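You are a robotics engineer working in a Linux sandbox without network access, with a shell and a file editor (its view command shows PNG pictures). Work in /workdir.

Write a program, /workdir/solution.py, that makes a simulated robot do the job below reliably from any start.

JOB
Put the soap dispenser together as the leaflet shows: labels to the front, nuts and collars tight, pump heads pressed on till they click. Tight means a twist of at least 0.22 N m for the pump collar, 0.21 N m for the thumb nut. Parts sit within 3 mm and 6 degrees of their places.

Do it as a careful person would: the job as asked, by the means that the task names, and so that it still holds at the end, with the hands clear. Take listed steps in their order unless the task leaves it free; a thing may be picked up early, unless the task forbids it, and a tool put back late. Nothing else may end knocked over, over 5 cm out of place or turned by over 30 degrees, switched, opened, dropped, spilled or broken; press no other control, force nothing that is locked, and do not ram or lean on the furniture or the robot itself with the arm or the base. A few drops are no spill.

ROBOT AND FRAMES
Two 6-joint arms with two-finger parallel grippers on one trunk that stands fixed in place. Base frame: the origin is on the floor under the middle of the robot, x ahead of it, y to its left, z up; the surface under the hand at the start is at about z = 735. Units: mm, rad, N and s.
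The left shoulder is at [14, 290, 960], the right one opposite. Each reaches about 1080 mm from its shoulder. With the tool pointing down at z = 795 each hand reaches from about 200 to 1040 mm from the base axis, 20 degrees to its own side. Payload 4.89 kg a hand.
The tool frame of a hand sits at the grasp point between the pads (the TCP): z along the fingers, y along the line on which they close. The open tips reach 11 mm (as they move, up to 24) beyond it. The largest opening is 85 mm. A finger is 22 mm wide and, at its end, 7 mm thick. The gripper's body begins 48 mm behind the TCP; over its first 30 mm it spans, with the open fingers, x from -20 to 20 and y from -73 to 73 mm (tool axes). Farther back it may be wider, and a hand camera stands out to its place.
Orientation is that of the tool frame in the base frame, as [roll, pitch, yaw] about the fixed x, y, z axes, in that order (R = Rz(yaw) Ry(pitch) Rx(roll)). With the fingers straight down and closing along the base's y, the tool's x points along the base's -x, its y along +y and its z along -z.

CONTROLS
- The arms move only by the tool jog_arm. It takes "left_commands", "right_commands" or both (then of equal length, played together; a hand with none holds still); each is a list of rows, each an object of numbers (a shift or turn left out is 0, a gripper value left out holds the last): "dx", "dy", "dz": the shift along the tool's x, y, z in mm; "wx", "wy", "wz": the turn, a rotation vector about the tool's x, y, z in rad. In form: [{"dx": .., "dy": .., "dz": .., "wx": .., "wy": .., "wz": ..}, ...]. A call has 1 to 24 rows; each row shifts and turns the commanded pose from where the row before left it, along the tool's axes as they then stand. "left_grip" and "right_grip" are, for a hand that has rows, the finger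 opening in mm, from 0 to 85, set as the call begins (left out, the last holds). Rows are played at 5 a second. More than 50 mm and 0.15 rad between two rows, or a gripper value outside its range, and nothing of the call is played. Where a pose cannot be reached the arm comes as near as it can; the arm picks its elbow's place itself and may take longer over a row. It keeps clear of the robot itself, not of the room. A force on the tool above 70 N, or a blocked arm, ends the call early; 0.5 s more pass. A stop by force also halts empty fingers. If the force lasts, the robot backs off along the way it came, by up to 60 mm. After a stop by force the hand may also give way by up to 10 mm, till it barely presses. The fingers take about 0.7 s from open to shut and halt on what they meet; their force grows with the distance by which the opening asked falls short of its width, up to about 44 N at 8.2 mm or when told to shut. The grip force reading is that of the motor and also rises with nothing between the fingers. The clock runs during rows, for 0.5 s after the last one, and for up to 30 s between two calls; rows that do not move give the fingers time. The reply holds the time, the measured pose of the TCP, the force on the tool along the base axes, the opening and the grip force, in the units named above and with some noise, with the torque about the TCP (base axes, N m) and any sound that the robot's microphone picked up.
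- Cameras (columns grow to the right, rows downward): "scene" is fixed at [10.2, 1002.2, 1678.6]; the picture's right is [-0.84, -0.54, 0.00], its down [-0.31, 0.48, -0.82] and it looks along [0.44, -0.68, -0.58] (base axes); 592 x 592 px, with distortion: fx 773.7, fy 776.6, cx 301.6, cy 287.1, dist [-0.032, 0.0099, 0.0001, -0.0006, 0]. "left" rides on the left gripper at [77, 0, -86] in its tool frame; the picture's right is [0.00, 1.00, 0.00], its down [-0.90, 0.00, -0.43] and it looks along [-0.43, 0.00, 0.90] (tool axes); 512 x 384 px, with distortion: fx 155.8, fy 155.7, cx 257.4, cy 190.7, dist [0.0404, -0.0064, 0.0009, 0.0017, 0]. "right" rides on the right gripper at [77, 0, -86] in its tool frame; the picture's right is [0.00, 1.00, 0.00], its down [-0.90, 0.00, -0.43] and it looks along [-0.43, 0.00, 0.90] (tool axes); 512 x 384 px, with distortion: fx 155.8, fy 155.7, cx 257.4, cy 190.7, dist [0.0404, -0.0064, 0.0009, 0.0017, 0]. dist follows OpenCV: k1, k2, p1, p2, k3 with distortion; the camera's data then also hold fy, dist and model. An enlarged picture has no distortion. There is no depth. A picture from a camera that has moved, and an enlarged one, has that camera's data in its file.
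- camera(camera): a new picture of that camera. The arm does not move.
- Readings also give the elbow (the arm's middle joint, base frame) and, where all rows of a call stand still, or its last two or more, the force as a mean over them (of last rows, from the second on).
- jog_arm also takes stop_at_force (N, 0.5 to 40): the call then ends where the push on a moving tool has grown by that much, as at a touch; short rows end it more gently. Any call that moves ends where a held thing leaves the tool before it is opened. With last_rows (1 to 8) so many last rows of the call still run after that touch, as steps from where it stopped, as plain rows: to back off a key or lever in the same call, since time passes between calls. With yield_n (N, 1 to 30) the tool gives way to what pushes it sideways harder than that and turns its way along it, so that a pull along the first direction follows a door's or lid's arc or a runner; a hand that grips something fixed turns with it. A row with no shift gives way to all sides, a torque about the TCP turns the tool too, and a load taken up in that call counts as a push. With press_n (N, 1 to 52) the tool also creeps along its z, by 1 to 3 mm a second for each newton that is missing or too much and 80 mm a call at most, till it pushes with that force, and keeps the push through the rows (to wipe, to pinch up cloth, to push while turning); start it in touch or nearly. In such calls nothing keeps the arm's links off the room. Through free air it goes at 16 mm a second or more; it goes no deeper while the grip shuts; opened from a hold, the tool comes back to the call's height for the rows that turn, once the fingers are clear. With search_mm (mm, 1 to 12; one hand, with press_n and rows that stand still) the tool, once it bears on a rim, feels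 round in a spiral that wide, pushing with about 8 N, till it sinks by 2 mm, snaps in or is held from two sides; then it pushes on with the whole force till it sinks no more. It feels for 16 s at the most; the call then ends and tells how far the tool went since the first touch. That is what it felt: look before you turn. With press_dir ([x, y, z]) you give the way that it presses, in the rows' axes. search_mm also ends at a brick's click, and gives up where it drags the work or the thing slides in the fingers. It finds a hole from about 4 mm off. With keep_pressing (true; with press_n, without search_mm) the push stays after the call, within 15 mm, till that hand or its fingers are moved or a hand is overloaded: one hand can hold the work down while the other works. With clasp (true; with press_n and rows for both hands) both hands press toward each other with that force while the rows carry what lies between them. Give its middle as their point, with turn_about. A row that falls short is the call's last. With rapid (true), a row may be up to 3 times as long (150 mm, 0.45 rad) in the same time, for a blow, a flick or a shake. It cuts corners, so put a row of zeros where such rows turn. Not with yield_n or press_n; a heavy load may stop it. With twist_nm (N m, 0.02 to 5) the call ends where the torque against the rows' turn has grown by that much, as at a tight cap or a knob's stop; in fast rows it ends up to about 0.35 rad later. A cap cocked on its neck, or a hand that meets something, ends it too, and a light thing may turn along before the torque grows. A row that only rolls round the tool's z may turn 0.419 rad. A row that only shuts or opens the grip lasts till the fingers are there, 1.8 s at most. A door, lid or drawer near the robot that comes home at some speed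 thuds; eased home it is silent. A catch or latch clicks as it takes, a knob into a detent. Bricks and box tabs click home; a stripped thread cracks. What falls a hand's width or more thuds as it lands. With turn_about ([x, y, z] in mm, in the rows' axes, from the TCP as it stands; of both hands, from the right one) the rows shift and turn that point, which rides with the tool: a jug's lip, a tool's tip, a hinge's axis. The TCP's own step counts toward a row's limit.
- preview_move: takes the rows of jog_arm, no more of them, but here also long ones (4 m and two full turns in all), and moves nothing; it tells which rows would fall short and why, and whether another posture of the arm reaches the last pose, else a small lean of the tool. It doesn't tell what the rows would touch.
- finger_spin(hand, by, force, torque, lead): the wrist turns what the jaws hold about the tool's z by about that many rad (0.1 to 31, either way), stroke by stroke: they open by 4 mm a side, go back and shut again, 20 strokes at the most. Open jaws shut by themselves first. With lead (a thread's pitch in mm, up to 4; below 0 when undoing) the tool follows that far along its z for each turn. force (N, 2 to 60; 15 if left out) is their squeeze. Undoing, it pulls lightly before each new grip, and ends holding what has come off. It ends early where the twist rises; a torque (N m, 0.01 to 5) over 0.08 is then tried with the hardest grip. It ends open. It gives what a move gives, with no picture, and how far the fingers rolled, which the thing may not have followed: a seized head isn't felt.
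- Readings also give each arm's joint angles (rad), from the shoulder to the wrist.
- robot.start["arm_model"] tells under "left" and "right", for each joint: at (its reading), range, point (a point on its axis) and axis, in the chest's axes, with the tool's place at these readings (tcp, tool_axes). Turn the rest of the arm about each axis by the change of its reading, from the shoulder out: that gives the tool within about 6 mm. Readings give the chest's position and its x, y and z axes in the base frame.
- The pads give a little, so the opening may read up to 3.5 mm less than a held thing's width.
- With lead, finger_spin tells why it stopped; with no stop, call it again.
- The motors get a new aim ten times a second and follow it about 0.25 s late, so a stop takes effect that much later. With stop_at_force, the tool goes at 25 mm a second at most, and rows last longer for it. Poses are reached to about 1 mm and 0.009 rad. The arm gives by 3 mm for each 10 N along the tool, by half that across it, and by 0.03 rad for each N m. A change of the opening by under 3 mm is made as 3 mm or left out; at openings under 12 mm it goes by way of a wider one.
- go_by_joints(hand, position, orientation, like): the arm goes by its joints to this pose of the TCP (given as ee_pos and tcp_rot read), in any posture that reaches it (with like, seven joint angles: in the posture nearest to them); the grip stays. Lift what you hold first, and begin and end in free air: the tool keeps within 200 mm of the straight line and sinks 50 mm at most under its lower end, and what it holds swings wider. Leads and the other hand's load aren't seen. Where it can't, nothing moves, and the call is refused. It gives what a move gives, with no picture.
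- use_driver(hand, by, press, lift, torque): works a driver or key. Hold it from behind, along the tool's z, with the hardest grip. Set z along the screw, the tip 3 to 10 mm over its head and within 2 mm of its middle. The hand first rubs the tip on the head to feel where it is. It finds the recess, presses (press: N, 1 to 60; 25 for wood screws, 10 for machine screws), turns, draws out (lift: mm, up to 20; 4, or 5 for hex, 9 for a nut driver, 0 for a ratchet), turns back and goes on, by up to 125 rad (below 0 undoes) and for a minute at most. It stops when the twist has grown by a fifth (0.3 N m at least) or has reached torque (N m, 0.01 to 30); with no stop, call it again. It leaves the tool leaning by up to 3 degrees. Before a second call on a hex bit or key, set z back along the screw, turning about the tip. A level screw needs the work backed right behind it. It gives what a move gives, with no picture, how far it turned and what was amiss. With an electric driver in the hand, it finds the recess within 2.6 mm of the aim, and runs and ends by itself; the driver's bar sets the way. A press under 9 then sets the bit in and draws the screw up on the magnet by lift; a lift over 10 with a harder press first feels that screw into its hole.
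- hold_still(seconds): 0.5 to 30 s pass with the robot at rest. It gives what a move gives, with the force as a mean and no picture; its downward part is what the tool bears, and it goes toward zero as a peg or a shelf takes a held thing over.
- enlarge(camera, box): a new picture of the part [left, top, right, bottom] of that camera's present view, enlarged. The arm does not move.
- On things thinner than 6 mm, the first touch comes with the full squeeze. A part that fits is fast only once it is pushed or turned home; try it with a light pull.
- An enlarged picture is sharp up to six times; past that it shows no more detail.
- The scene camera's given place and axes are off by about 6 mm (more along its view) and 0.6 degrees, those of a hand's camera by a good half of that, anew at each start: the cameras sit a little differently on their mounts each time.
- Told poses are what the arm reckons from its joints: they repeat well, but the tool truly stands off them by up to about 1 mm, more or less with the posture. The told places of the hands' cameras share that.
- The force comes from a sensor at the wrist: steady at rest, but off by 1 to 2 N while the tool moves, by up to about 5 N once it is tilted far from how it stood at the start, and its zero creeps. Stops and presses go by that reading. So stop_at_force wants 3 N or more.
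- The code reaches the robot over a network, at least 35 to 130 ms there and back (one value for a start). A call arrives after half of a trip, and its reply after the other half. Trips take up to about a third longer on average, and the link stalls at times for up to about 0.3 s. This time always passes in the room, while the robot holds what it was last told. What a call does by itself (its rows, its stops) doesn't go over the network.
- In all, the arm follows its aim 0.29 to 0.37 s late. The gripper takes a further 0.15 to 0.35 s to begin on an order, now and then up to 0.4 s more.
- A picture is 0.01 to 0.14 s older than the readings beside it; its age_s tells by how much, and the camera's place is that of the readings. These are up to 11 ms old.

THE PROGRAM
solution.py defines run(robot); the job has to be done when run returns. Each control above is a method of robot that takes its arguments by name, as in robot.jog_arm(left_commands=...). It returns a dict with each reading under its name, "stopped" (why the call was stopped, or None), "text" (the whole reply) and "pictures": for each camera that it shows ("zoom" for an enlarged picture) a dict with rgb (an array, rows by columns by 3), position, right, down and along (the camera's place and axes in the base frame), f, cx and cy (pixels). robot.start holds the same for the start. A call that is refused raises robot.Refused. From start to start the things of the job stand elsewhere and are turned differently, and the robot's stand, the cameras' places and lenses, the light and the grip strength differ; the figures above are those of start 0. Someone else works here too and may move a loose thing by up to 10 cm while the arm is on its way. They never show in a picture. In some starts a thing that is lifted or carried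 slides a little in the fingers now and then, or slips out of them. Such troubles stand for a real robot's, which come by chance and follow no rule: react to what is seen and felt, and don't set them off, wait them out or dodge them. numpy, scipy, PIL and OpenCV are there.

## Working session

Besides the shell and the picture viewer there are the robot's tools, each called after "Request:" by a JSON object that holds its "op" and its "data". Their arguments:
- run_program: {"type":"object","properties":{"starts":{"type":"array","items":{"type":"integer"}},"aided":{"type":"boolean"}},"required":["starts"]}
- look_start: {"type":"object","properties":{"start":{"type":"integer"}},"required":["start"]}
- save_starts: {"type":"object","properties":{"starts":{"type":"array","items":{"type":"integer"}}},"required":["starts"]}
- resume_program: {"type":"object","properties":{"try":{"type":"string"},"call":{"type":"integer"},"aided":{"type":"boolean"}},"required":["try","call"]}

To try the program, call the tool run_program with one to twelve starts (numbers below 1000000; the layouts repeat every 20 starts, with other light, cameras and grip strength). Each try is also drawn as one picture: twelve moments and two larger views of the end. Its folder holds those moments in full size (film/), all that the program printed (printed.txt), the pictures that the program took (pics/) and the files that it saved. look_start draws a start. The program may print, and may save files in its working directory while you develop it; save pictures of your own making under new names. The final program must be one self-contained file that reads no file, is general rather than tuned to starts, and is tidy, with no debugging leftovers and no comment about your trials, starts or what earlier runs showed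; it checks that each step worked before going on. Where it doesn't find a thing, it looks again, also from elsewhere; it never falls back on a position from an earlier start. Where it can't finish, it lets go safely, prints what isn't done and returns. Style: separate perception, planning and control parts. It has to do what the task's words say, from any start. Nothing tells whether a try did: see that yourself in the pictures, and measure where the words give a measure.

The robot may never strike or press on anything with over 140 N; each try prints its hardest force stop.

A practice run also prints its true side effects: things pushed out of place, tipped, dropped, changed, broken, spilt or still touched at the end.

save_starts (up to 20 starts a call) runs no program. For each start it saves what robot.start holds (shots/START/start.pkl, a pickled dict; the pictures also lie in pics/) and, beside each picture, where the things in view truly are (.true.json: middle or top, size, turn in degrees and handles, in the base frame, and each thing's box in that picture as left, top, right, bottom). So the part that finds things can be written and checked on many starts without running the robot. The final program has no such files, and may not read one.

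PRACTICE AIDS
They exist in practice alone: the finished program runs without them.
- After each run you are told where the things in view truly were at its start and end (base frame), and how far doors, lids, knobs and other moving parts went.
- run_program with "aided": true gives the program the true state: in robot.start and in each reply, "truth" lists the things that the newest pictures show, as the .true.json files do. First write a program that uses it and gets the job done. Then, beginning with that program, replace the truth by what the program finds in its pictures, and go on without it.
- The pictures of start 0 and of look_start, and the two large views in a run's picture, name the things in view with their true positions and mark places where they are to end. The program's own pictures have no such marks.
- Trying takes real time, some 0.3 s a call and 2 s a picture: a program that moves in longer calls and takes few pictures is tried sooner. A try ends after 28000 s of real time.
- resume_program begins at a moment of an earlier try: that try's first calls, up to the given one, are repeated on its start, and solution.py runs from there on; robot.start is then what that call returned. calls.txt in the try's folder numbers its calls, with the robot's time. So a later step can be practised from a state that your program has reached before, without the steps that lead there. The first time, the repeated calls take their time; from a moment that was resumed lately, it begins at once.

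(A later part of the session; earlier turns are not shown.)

View /workdir/viz/m0.png

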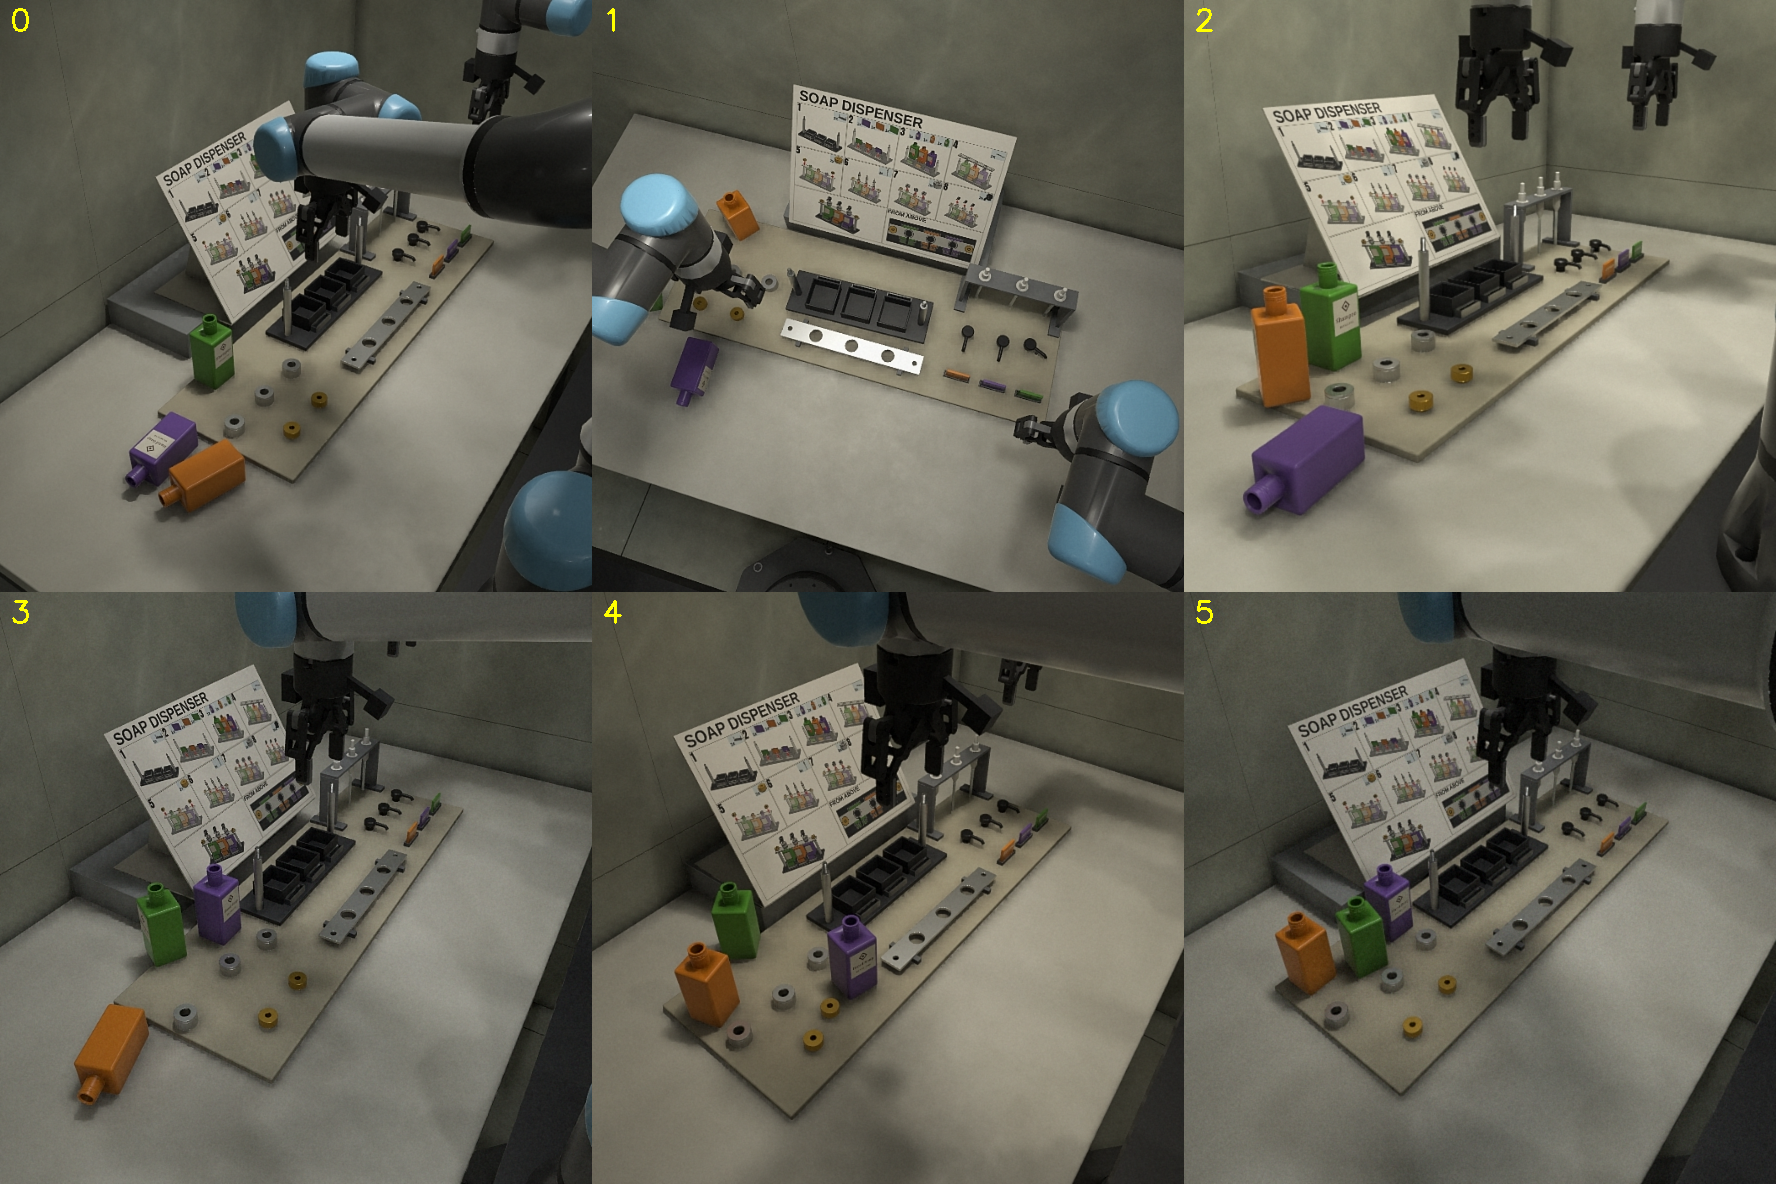

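View /workdir/viz/m6.png

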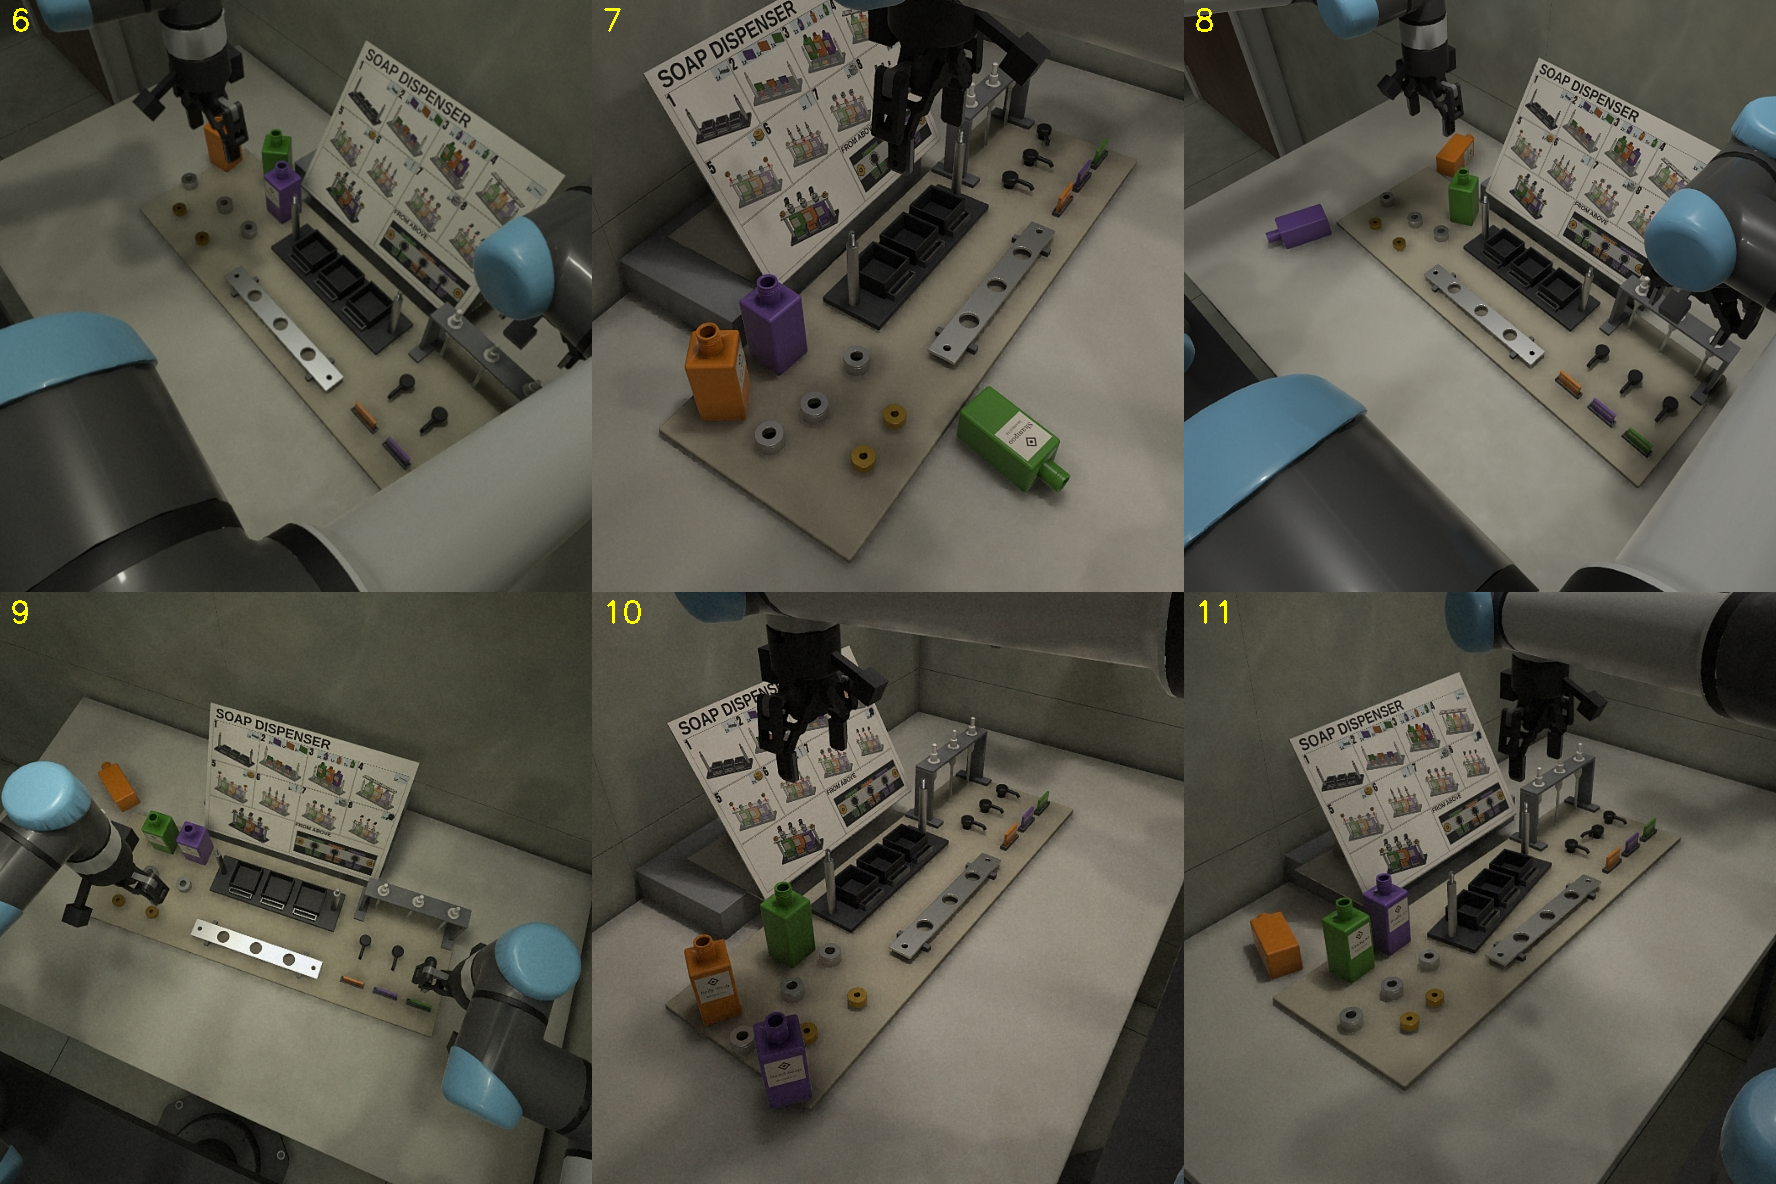

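View /workdir/viz/m12.png

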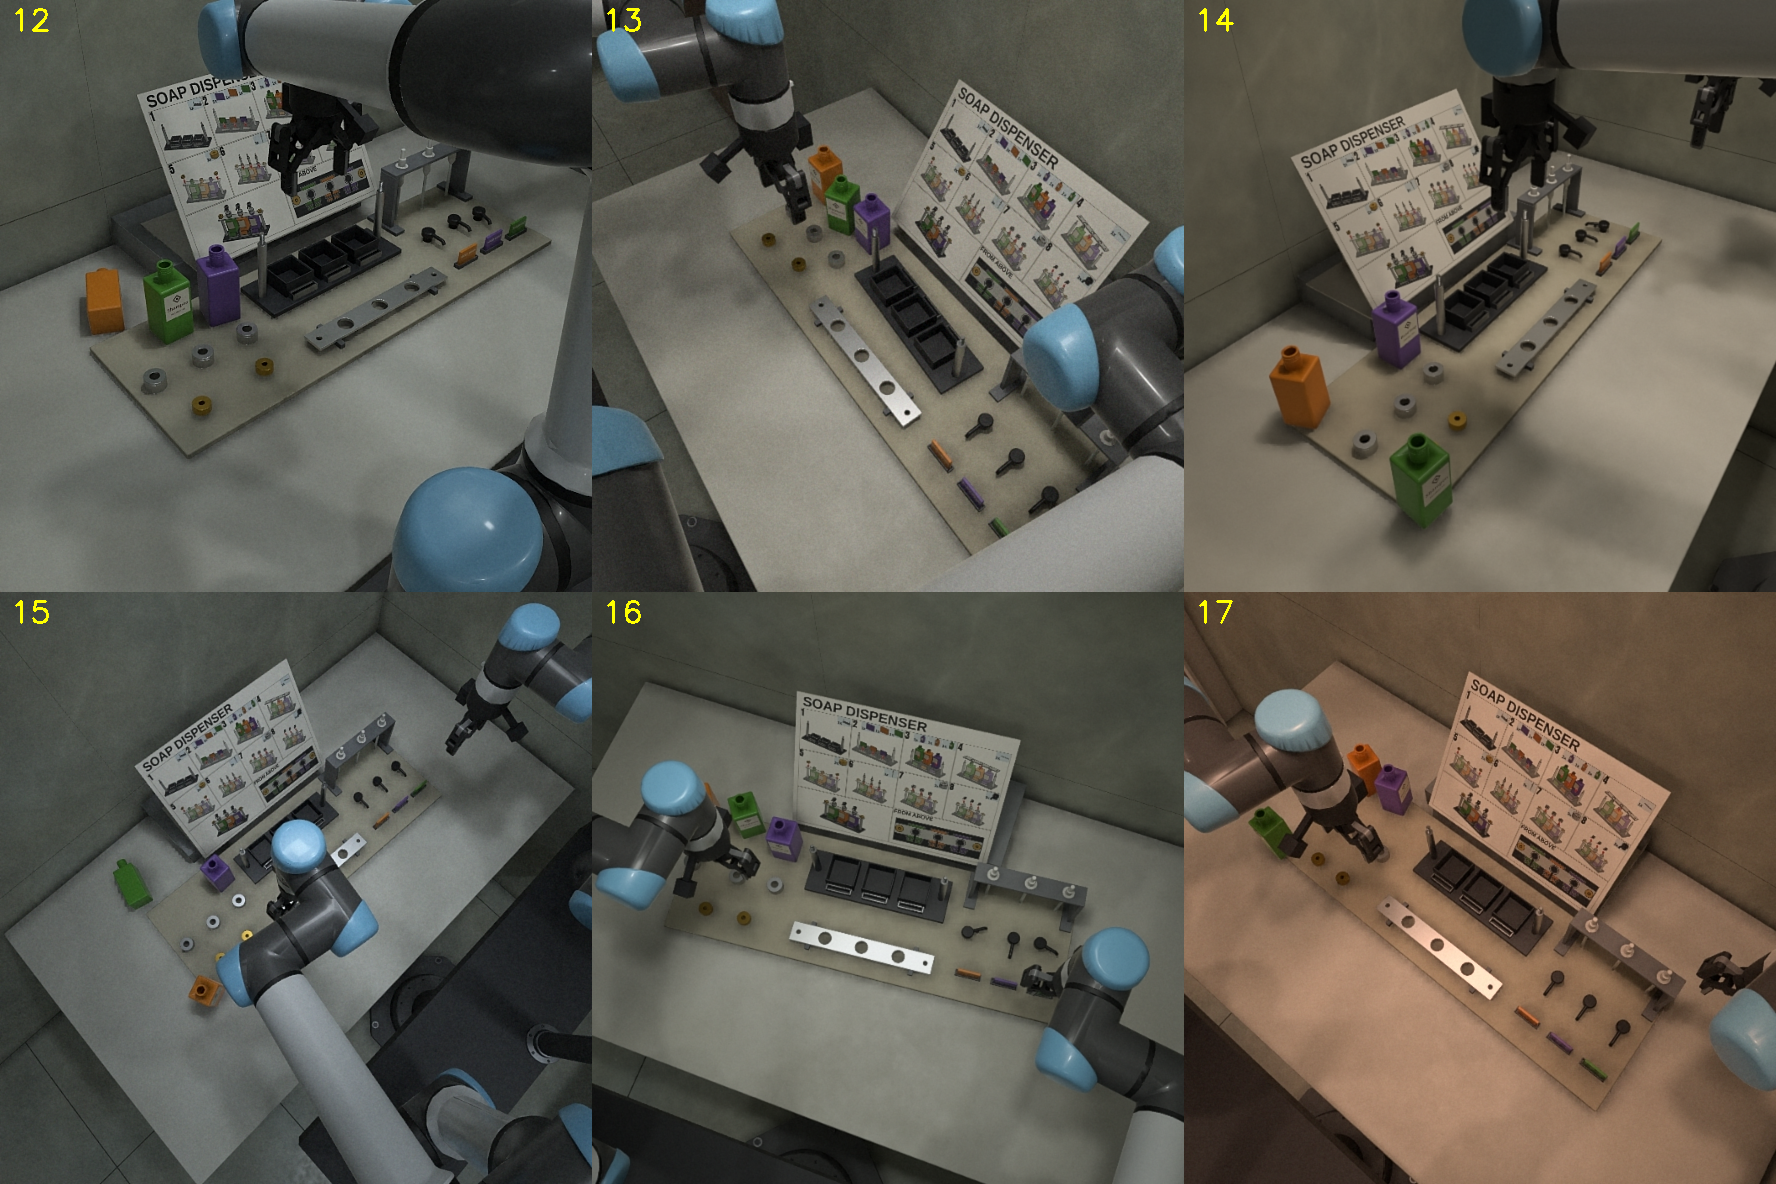

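```bash
cd /workdir; cat > solution.py <<'E'
import numpy as np
def run(robot):
    r=robot.enlarge(camera="scene", box=[190,70,430,280])
    print(r["text"]); print({k:(v.shape if hasattr(v,'shape') else v) for k,v in r["pictures"]["zoom"].items()})
    print(robot.start.get("truth"))
    r=robot.enlarge(camera="scene", box=[190,250,350,390])
    r=robot.enlarge(camera="scene", box=[340,250,500,410])
    print(r.keys())
    print(dir(robot))
E
```

```text
(no output)
```

Request:
{"op": "run_program", "data": {"starts": [1], "aided": true}}

```text
start 1: the program ran to its end; ended at 0 s after 3 calls; force stops 0; side effects: none; picture: runs/003_start1/film.png
truly, at the start (base frame, mm): dispenser stand middle [750.0, 28.0, 816.0], turned 92.0 degrees; green dispenser bottle middle [623.0, 511.0, 762.0], turned -63.0 degrees; dip pump middle [840.0, -207.0, 828.0], turned -90.0 degrees; green name tag middle [660.0, -357.0, 764.0], turned -90.0 degrees; orange dispenser bottle middle [861.0, 339.0, 813.0], turned -128.0 degrees; dip pump middle [840.0, -282.0, 828.0], turned -90.0 degrees; orange name tag middle [660.0, -207.0, 764.0], turned -90.0 degrees; purple dispenser bottle middle [516.0, 310.0, 762.0], turned -176.0 degrees; dip pump middle [840.0, -357.0, 828.0], turned -90.0 degrees; purple name tag middle [660.0, -282.0, 764.0], turned -90.0 degrees; lock bar middle [660.0, 18.0, 759.0], turned -90.0 degrees; pump collar middle [745.0, 316.0, 757.0], turned -90.0 degrees; pump head middle [739.0, -207.0, 758.0], turned -90.0 degrees; pump collar middle [745.0, 401.0, 757.0], turned -90.0 degrees; pump head middle [739.0, -282.0, 758.0], turned -90.0 degrees; pump collar middle [745.0, 231.0, 757.0], turned -90.0 degrees
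truly, at the end (base frame, mm): dispenser stand middle [750.0, 28.0, 816.0], turned 92.0 degrees; green dispenser bottle middle [623.0, 511.0, 762.0], turned -63.0 degrees; dip pump middle [840.0, -207.0, 828.0], turned -90.0 degrees; green name tag middle [660.0, -357.0, 764.0], turned -90.0 degrees; orange dispenser bottle middle [861.0, 339.0, 813.0], turned -128.0 degrees; dip pump middle [840.0, -282.0, 828.0], turned -90.0 degrees; orange name tag middle [660.0, -207.0, 764.0], turned -90.0 degrees; purple dispenser bottle middle [516.0, 310.0, 762.0], turned -176.0 degrees; dip pump middle [840.0, -357.0, 828.0], turned -90.0 degrees; purple name tag middle [660.0, -282.0, 764.0], turned -90.0 degrees; lock bar middle [660.0, 18.0, 759.0], turned -90.0 degrees; pump collar middle [745.0, 316.0, 757.0], turned -90.0 degrees; pump head middle [739.0, -207.0, 758.0], turned -90.0 degrees; pump collar middle [745.0, 401.0, 757.0], turned -90.0 degrees; pump head middle [739.0, -282.0, 758.0], turned -90.0 degrees; pump collar middle [745.0, 231.0, 757.0], turned -90.0 degrees
-90.0, 'tilt': 0, 'foot_top_z': [751.0, 905.0]}, {'name': 'green name tag', 'centre': [660.0, -357.0, 764.0], 'size': [46.0, 5.0, 34.0], 'yaw': -90.0, 'tilt': 0, 'foot_top_z': [747.0, 781.0]}, {'name': 'orange dispenser bottle', 'centre': [861.0, 339.0, 813.0], 'size': [54.0, 54.0, 133.0], 'yaw': -128.0, 'tilt': 0, 'foot_top_z': [747.0, 880.0]}, {'name': 'dip pump', 'centre': [840.0, -282.0, 828.0], 'size': [24.0, 23.0, 154.0], 'yaw': -90.0, 'tilt': 0, 'foot_top_z': [751.0, 905.0]}, {'name': 'orange name tag', 'centre': [660.0, -207.0, 764.0], 'size': [46.0, 5.0, 34.0], 'yaw': -90.0, 'tilt': 0, 'foot_top_z': [747.0, 781.0]}, {'name': 'purple dispenser bottle', 'centre': [516.0, 310.0, 762.0],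 'size': [54.0, 54.0, 133.0], 'yaw': -176.0, 'tilt': 90, 'foot_top_z': [735.0, 789.0]}, {'name': 'dip pump', 'centre': [840.0, -357.0, 828.0], 'size': [24.0, 23.0, 154.0], 'yaw': -90.0, 'tilt': 0, 'foot_top_z': [751.0, 905.0]}, {'name': 'purple name tag', 'centre': [660.0, -282.0, 764.0], 'size': [46.0, 5.0, 34.0], 'yaw': -90.0, 'tilt': 0, 'foot_top_z': [747.0, 781.0]}, {'name': 'lock bar', 'centre': [660.0, 18.0, 759.0], 'size': [300.0, 40.0, 5.0], 'yaw': -90.0, 'tilt': 0, 'foot_top_z': [757.0, 762.0]}, {'name': 'pump collar', 'centre': [745.0, 316.0, 757.0], 'size': [34.0, 34.0, 20.0], 'yaw': -90.0, 'tilt': 0, 'foot_top_z': [747.0, 767.0]}, {'name': 'pump head', 'centre': [739.0, -207.0, 758.0], 'size': [26.0, 56.0, 23.0], 'yaw': -90.0, 'tilt': 0, 'foot_top_z': [747.0, 770.0]}, {'name': 'pump collar', 'centre': [745.0, 401.0, 757.0], 'size': [34.0, 34.0, 20.0], 'yaw': -90.0, 'tilt': 0, 'foot_top_z': [747.0, 767.0]}, {'name': 'pump head', 'centre': [739.0, -282.0, 758.0], 'size': [26.0, 56.0, 23.0], 'yaw': -90.0, 'tilt': 0, 'foot_top_z': [747.0, 770.0]}, {'name': 'pump collar', 'centre': [745.0, 231.0, 757.0], 'size': [34.0, 34.0, 20.0], 'yaw': -90.0, 'tilt': 0, 'foot_top_z': [747.0, 767.0]}]
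dict_keys(['stopped', 'text', '3.67 times; it has an f, cx and cy of its own', 'truth', 'pictures'])
['Refused', '__class__', '__copy__', '__deepcopy__', '__delattr__', '__dict__', '__dir__', '__doc__', '__eq__', '__firstlineno__', '__format__', '__ge__', '__getattr__', '__getattribute__', '__getstate__', '__gt__', '__hash__', '__init__', '__init_subclass__', '__le__', '__lt__', '__module__', '__ne__', '__new__', '__reduce__', '__reduce_ex__', '__repr__', '__setattr__', '__sizeof__', '__static_attributes__', '__str__', '__subclasshook__', '__weakref__', '_answer', '_n', 'start']
```

```bash
cd /workdir; ls -R runs/003_start1; head -c 1200 runs/003_start1/printed.txt; cat runs/003_start1/calls.txt
```

```text
runs/003_start1:
calls.txt
film
film.png
pics
printed.txt
solution.py

runs/003_start1/film:
00_0s.png
01_0s.png
02_0s.png
03_0s.png
04_0s.png
05_0s.png
06_0s.png
07_0s.png
08_0s.png
09_0s.png
10_0s.png
11_0s.png

runs/003_start1/pics:
000_left.json
000_left.png
000_right.json
000_right.png
000_scene.json
000_scene.png
001_zoom.json
001_zoom.png
002_zoom.json
002_zoom.png
003_zoom.json
003_zoom.png
2.45 times; it has an f, cx and cy of its own
{'position': (3,), 'right': (3,), 'down': (3,), 'along': (3,), 'f': 1333.2, 'cx': 274.8, 'cy': 571.5, 'age_s': 0.037, 'rgb': (592, 592, 3)}
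[{'name': 'dispenser stand', 'centre': [750.0, 28.0, 816.0], 'size': [304.0, 94.0, 138.0], 'yaw': 92.0, 'tilt': 0, 'foot_top_z': [747.0, 885.0]}, {'name': 'green dispenser bottle', 'centre': [623.0, 511.0, 762.0], 'size': [54.0, 54.0, 133.0], 'yaw': -63.0, 'tilt': 90, 'foot_top_z': [735.0, 789.0]}, {'name': 'dip pump', 'centre': [840.0, -207.0, 828.0], 'size': [24.0, 23.0, 154.0], 'yaw': -90.0, 'tilt': 0, 'foot_top_z': [751.0, 905.0]}, {'name': 'green name tag', 'centre': [660.0, -357.0, 764.0], 'size': [46.0, 5.0, 34.0], 'yaw': -90.0, 'tilt': 0, 'foot_top_z': [747.0, 781.0]}, {'name': 'orange dispenser bottle', 'centre': [861.0, 339.0, 813.0], 'size': [54.0, 54.0, 133.0], 'yaw': -128.0, 'tilt': 0, 'foot_top_z': [747.0, 880.0]}, {'name': 'dip pump', 'centre': [840.0, -282.0, 828.0], 'size': [24.0, 23.0, 154.0], 'yaw': -90.0, 'tilt': 0, 'foot_top_z': [751.0, 905.0]}, {'name': 'orange name tag', 'centre': [660.0, -207.0, 764.0], 'size': [46.0, 5.0, 34.0], 'yaw': -90.0, 'tilt': 0, 'foot_top_z': [747.0,1 0.1 s enlarge
2 0.2 s enlarge
3 0.3 s enlarge
```

View /workdir/runs/003_start1/pics/001_zoom.png

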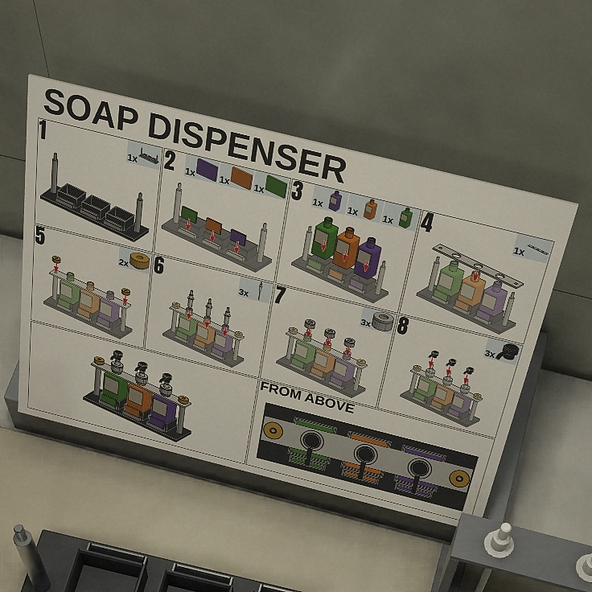

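View /workdir/runs/003_start1/pics/002_zoom.png

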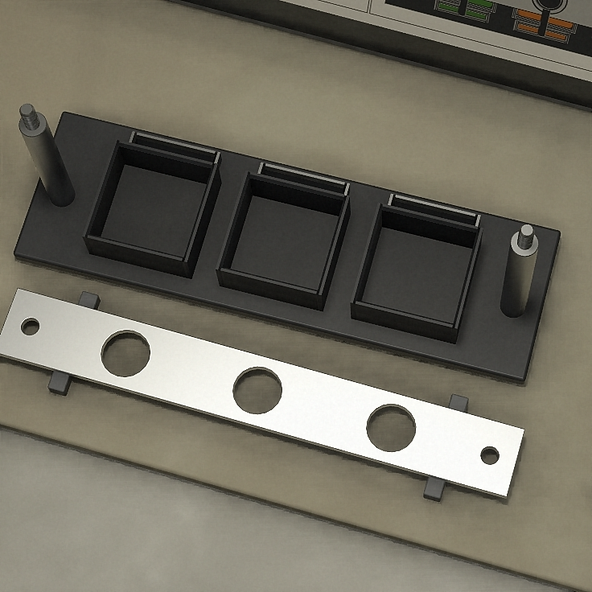

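View /workdir/runs/003_start1/pics/003_zoom.png

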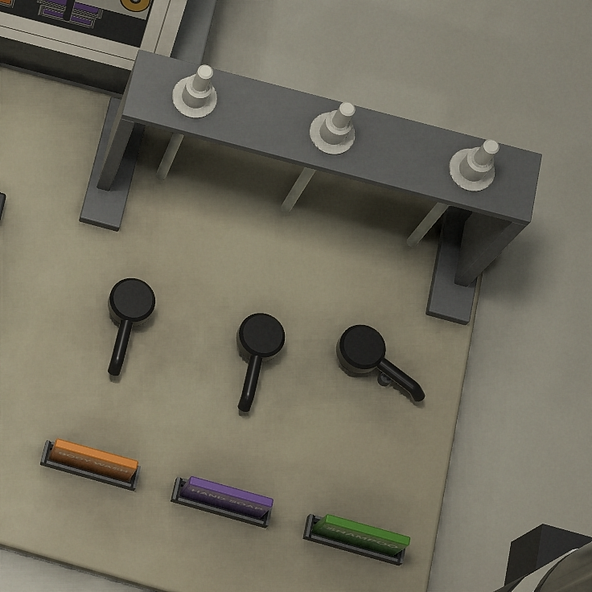

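View /workdir/runs/003_start1/film.png

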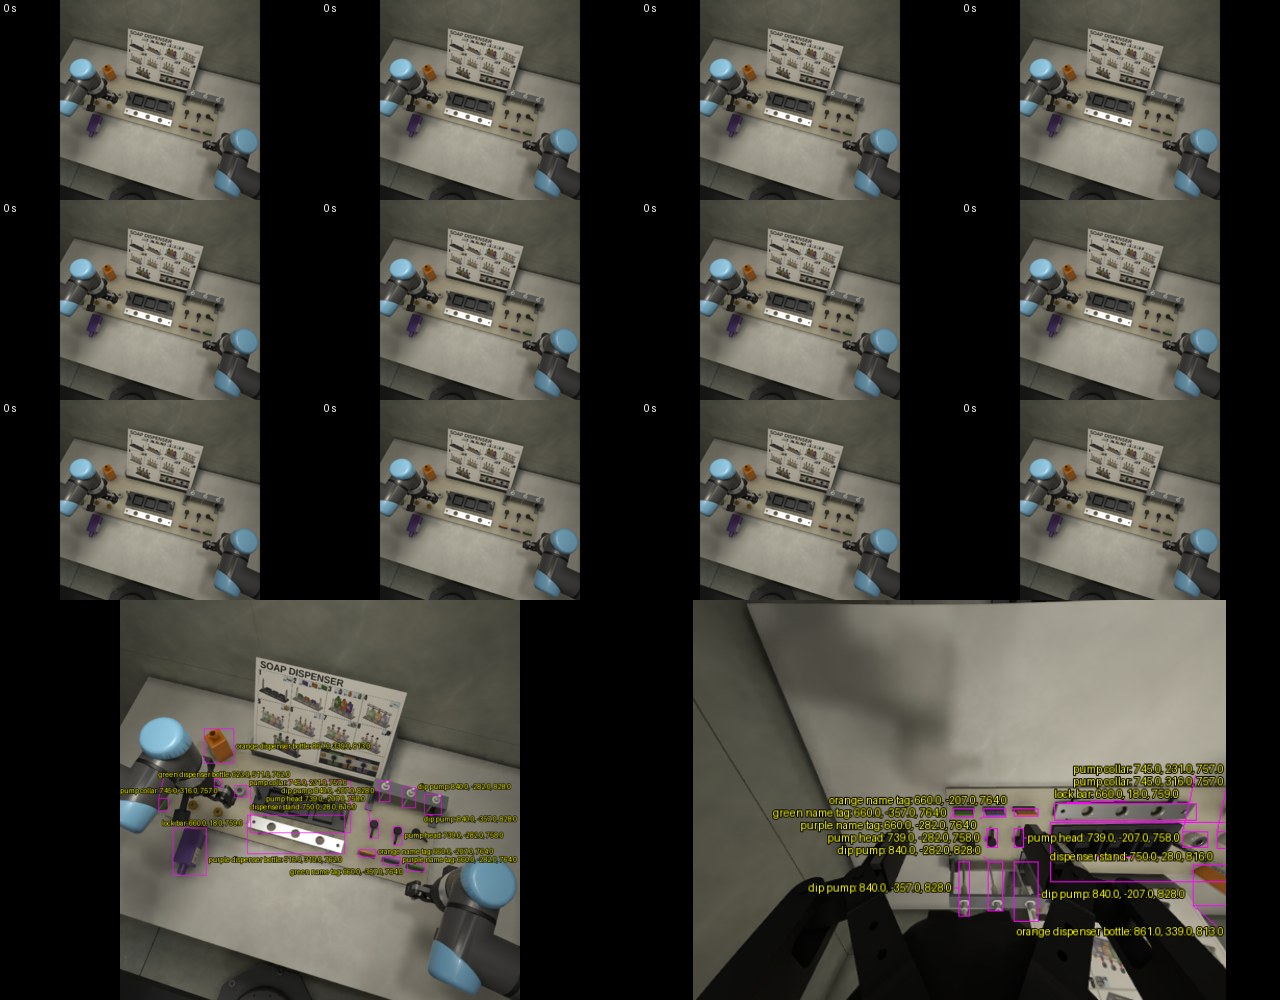

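```bash
cd /workdir; cat > dev/base.py <<'E'
import numpy as np, time, pickle
from scipy.spatial.transform import Rotation as Rot
def Rz(a): return Rot.from_euler('z',a).as_matrix()
def Ry(a): return Rot.from_euler('y',a).as_matrix()
def Rx(a): return Rot.from_euler('x',a).as_matrix()
DOWN=np.diag([-1.,1,-1])
class Arm:
    def __init__(s,robot,side):
        s.robot=robot; s.side=side; s.take(robot.start)
    def take(s,r):
        s.r=r
        s.p=np.array(r[s.side+'_ee_pos'],float); s.R=Rot.from_euler('xyz',r[s.side+'_tcp_rot']).as_matrix()
        s.F=np.array(r[s.side+'_contact_force']); s.w=r[s.side+'_grip_width']
        return r
    def rows(s,p,R,step=40,astep=0.13):
        rv=Rot.from_matrix(s.R.T@R).as_rotvec(); d=np.array(p,float)-s.p
        n=max(1,int(np.ceil(max(np.linalg.norm(d)/step,np.linalg.norm(rv)/astep))))
        out=[];Rc=s.R.copy()
        for i in range(n):
            t=Rc.T@d/n; out.append(dict(zip(('dx','dy','dz','wx','wy','wz'),map(float,[*t,*(rv/n)]))))
            Rc=Rc@Rot.from_rotvec(rv/n).as_matrix()
        return out
    def jog(s,rows,grip=None,**k):
        a={s.side+'_commands':rows}
        if grip is not None: a[s.side+'_grip']=float(grip)
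        return s.take(s.robot.jog_arm(**a,**k))
    def go(s,p,R=None,grip=None,step=40,**k):
        rows=s.rows(p,s.R if R is None else R,step)
        for i in range(0,len(rows),24):
            r=s.jog(rows[i:i+24],grip,**k)
            if r['stopped']: print('STOP',r['stopped']); break
        return r
def proj(c,P):
    d=np.array(P,float)-c['position']; z=d@c['along']; x=d@c['right']/z; y=d@c['down']/z
    k=c.get('dist',[0]*5); r2=x*x+y*y; g=1+k[0]*r2+k[1]*r2*r2
    return np.array([c['f']*x*g+c['cx'],c['f']*y*g+c['cy']])
def zoom(robot,cam,c,P,z=6):
    u,v=proj(c,P); h,w=c['rgb'].shape[:2]
    u=np.clip(u,w/z/2,w-w/z/2); v=np.clip(v,h/z/2,h-h/z/2)
    return robot.enlarge(camera=cam,box=[float(u-w/z/2),float(v-h/z/2),float(u+w/z/2),float(v+h/z/2)])
def handcam(a):
    c=dict(a.robot.start['pictures'][a.side])
    c['position']=a.p+a.R@[77,0,-86]; c['right']=a.R@[0,1,0]; c['down']=a.R@[-.902,0,-.4313]; c['along']=a.R@[-.4313,0,.902]
    return c
E
cat dev/base.py > solution.py; cat >> solution.py <<'E'
def run(robot):
    T=robot.start['truth']; c=robot.start['pictures']['scene']
    g=lambda n:[np.array(t['centre']) for t in T if n in t['name']]
    st=g('stand')[0]
    for P in [st+[0,130,55], st+[-20,70,-50], g('green dispenser')[0]+[0,0,40], g('collar')[0], g('collar')[0]+[-80,0,0], g('dip')[0]+[0,0,40], g('head')[0], g('orange name')[0], g('purple dispenser')[0]]:
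        t=time.time(); r=zoom(robot,'scene',c,P,8); print(time.time()-t, r['text'])
    R=Arm(robot,'right')
    t=time.time(); r=R.go(g('purple name')[0]+[-100,0,120],Ry(-0.5)@DOWN); print(time.time()-t); print(r['text']); print(r.keys(), type(r['pictures']), r['pictures'].keys())
    print(g('purple name')[0]+[-100,0,120]-R.p)
    t=time.time(); r=robot.camera(camera='right'); print(time.time()-t,r['text'],r.keys())
    r=R.go(g('purple name')[0]+[-50,0,70],Ry(-0.8)@DOWN)
    r=robot.camera(camera='right')
    for P in [g('purple name')[0],g('head')[1],g('dip')[1]+[0,0,40],g('dip')[1]+[0,0,-40]]:
        t=time.time(); r=zoom(robot,'right',handcam(R),P,6); print(time.time()-t, r['text'],{k:v for k,v in r['pictures']['zoom'].items() if k!='rgb'})
E
```

```text
(no output)
```

Request:
{"op": "run_program", "data": {"starts": [2], "aided": true}}

```text
start 2: the program ran to its end; ended at 4 s after 17 calls; force stops 0; side effects: none; picture: runs/004_start2/film.png
truly, at the start (base frame, mm): dispenser stand middle [675.0, 18.0, 816.0], turned -85.0 degrees; green dispenser bottle middle [683.0, 318.0, 813.0], turned -85.0 degrees; dip pump middle [736.0, -202.0, 828.0], turned -85.0 degrees; green name tag middle [570.0, -368.0, 764.0], turned -85.0 degrees; orange dispenser bottle middle [657.0, 418.0, 813.0], turned 150.0 degrees; dip pump middle [743.0, -277.0, 828.0], turned -85.0 degrees; orange name tag middle [556.0, -218.0, 764.0], turned -85.0 degrees; purple dispenser bottle middle [503.0, 515.0, 762.0], turned -168.0 degrees; dip pump middle [749.0, -351.0, 828.0], turned -85.0 degrees; purple name tag middle [563.0, -293.0, 764.0], turned -85.0 degrees; lock bar middle [536.0, 6.0, 759.0], turned -85.0 degrees; pump collar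 middle [593.0, 310.0, 757.0], turned -85.0 degrees; pump head middle [636.0, -211.0, 758.0], turned -85.0 degrees; pump collar middle [585.0, 395.0, 757.0], turned -85.0 degrees; pump head middle [642.0, -286.0, 758.0], turned -85.0 degrees; pump collar middle [618.0, 213.0, 757.0], turned 70.0 degrees
truly, at the end (base frame, mm): dispenser stand middle [675.0, 18.0, 816.0], turned -85.0 degrees; green dispenser bottle middle [683.0, 318.0, 813.0], turned -85.0 degrees; dip pump middle [736.0, -202.0, 828.0], turned -85.0 degrees; green name tag middle [570.0, -368.0, 764.0], turned -85.0 degrees; orange dispenser bottle middle [657.0, 418.0, 813.0], turned 150.0 degrees; dip pump middle [743.0, -277.0, 828.0], turned -85.0 degrees; orange name tag middle [556.0, -218.0, 764.0], turned -85.0 degrees; purple dispenser bottle middle [503.0, 515.0, 762.0], turned -168.0 degrees; dip pump middle [749.0, -351.0, 828.0], turned -85.0 degrees; purple name tag middle [563.0, -293.0, 764.0], turned -85.0 degrees; lock bar middle [536.0, 6.0, 759.0], turned -85.0 degrees; pump collar middle [593.0, 310.0, 757.0], turned -85.0 degrees; pump head middle [636.0, -211.0, 758.0], turned -85.0 degrees; pump collar middle [585.0, 395.0, 757.0], turned -85.0 degrees; pump head middle [642.0, -286.0, 758.0], turned -85.0 degrees; pump collar middle [618.0, 213.0, 757.0], turned 70.0 degrees
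: [3.142, -0.002, -3.142]
left_contact_force: [0.0, 0.9, 0.2]
left_wrist_torque: [-0.12, 0.0, 0.0]
left_grip_width: 85.2
left_gripper_force: 0.0
left_joint angles: [0.279, 0.148, 0.0, 1.688, 1.836, 1.571, 0.281]
left_elbow: [118.0, 395.9, 1379.9]
right_ee_pos: [463.7, -292.8, 884.1]
right_tcp_rot: [-3.14, 0.501, 3.14]
right_contact_force: [-0.1, 0.1, 1.6]
right_wrist_torque: [-0.02, 0.11, -0.01]
right_grip_width: 85.2
right_gripper_force: 0.0
right_joint angles: [-0.021, -0.01, 0.0, 2.613, 3.105, 1.564, -0.017]
right_elbow: [55.9, -413.1, 1385.0]
right joints allow a turn about the tool's z of: [2.967, -2.967]
chest position: [0.2, -0.1, 960.0]
chest axes: [[1.0, -0.0001, -0.0002], [0.0001, 1.0, 0.0], [0.0002, 0.0, 1.0]]
dict_keys(['stopped', 'text', 'time_s', 'left_ee_pos', 'left_tcp_rot', 'left_contact_force', 'left_wrist_torque', 'left_grip_width', 'left_gripper_force', 'left_joint angles', 'left_elbow', 'right_ee_pos', 'right_tcp_rot', 'right_contact_force', 'right_wrist_torque', 'right_grip_width', 'right_gripper_force', 'right_joint angles', 'right_elbow', "right joints allow a turn about the tool's z of", 'chest position', 'chest axes', 'truth', 'pictures']) <class 'dict'> dict_keys([])
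[-0.7 -0.2 -0.1]
0.4073002338409424 taken dict_keys(['stopped', 'text', 'taken', 'truth', 'pictures'])
0.37720561027526855 6.00 times; it has an f, cx and cy of its own {'position': array([ 398.3, -295.7,  840.4]), 'right': array([-0.0048,  1.    , -0.0023]), 'down': array([0.3255, 0.0037, 0.9455]), 'along': array([ 0.9455,  0.0038, -0.3255]), 'f': 935.5, 'cx': 254.7, 'cy': 283.5, 'age_s': 0.03}
0.383803129196167 6.01 times; it has an f, cx and cy of its own {'position': array([ 398.3, -295.6,  840.4]), 'right': array([-0.0049,  1.    , -0.0023]), 'down': array([0.3251, 0.0037, 0.9456]), 'along': array([ 0.9456,  0.0039, -0.3251]), 'f': 936.6, 'cx': 231.3, 'cy': 184.2, 'age_s': 0.044}
0.3119833469390869 6.03 times; it has an f, cx and cy of its own {'position': array([ 398.3, -295.6,  840.3]), 'right': array([-0.0049,  1.    , -0.0022]), 'down': array([0.3252, 0.0037, 0.9456]), 'along': array([ 0.9456,  0.004 , -0.3252]), 'f': 939.8, 'cx': 211.6, 'cy': -216.2, 'age_s': 0.035}
0.32398319244384766 6.02 times; it has an f, cx and cy of its own {'position': array([ 398.3, -295.7,  840.2]), 'right': array([-0.0049,  1.    , -0.0021]), 'down': array([0.3251, 0.0036, 0.9457]), 'along': array([ 0.9456,  0.004 , -0.3251]), 'f': 938.1, 'cx': 214.9, 'cy': 19.5, 'age_s': 0.025}
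```

```bash
cd /workdir; head -30 runs/004_start2/printed.txt | cut -c1-200; cat > dev/mont.py <<'E'
import sys,cv2,numpy as np,os
out=sys.argv[1]; cols=int(sys.argv[2]); fs=sys.argv[3:]
g=float(os.environ.get('G',1)); sc=float(os.environ.get('S',1))
ims=[]
for f in fs:
    im=cv2.imread(f); im=(255*(im/255.)**g).astype(np.uint8)
    if sc!=1: im=cv2.resize(im,None,fx=sc,fy=sc,interpolation=cv2.INTER_AREA if sc<1 else cv2.INTER_CUBIC)
    cv2.putText(im,os.path.basename(f)[:-4],(5,15),0,0.5,(0,255,255),1); ims.append(im)
h=max(i.shape[0] for i in ims); w=max(i.shape[1] for i in ims)
rows=-(-len(ims)//cols); M=np.zeros((rows*h,cols*w,3),np.uint8)
for k,i in enumerate(ims): M[k//cols*h:k//cols*h+i.shape[0],k%cols*w:k%cols*w+i.shape[1]]=i
cv2.imwrite(out,M)
E
G=0.7 python3 dev/mont.py viz/a.png 3 runs/004_start2/pics/00[1-9]_zoom.png; G=0.7 python3 dev/mont.py viz/b.png 3 runs/004_start2/pics/01*.png
```

```text
0.528538703918457 8.00 times; it has an f, cx and cy of its own
0.4792897701263428 8.00 times; it has an f, cx and cy of its own
0.45030784606933594 7.97 times; it has an f, cx and cy of its own
0.45137500762939453 7.97 times; it has an f, cx and cy of its own
0.4424309730529785 7.99 times; it has an f, cx and cy of its own
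0.4315629005432129 7.99 times; it has an f, cx and cy of its own
0.4485585689544678 7.98 times; it has an f, cx and cy of its own
0.46356821060180664 7.96 times; it has an f, cx and cy of its own
0.4409005641937256 7.92 times; it has an f, cx and cy of its own
0.7879407405853271
time_s: 2.4
left_ee_pos: [542.6, 141.6, 1035.3]
left_tcp_rot: [3.142, -0.002, -3.142]
left_contact_force: [0.0, 0.9, 0.2]
left_wrist_torque: [-0.12, 0.0, 0.0]
left_grip_width: 85.2
left_gripper_force: 0.0
left_joint angles: [0.279, 0.148, 0.0, 1.688, 1.836, 1.571, 0.281]
left_elbow: [118.0, 395.9, 1379.9]
right_ee_pos: [463.7, -292.8, 884.1]
right_tcp_rot: [-3.14, 0.501, 3.14]
right_contact_force: [-0.1, 0.1, 1.6]
right_wrist_torque: [-0.02, 0.11, -0.01]
right_grip_width: 85.2
right_gripper_force: 0.0
right_joint angles: [-0.021, -0.01, 0.0, 2.613, 3.105, 1.564, -0.017]
right_elbow: [55.9, -413.1, 1385.0]
right joints allow a turn about the tool's z of: [2.967, -2.967]
chest position: [0.2, -0.1, 960.0]
chest axes: [[1.0, -0.0001, -0.0002], [0.0001, 1.0, 0.0], [0.0002, 0.0, 1.0]]
```

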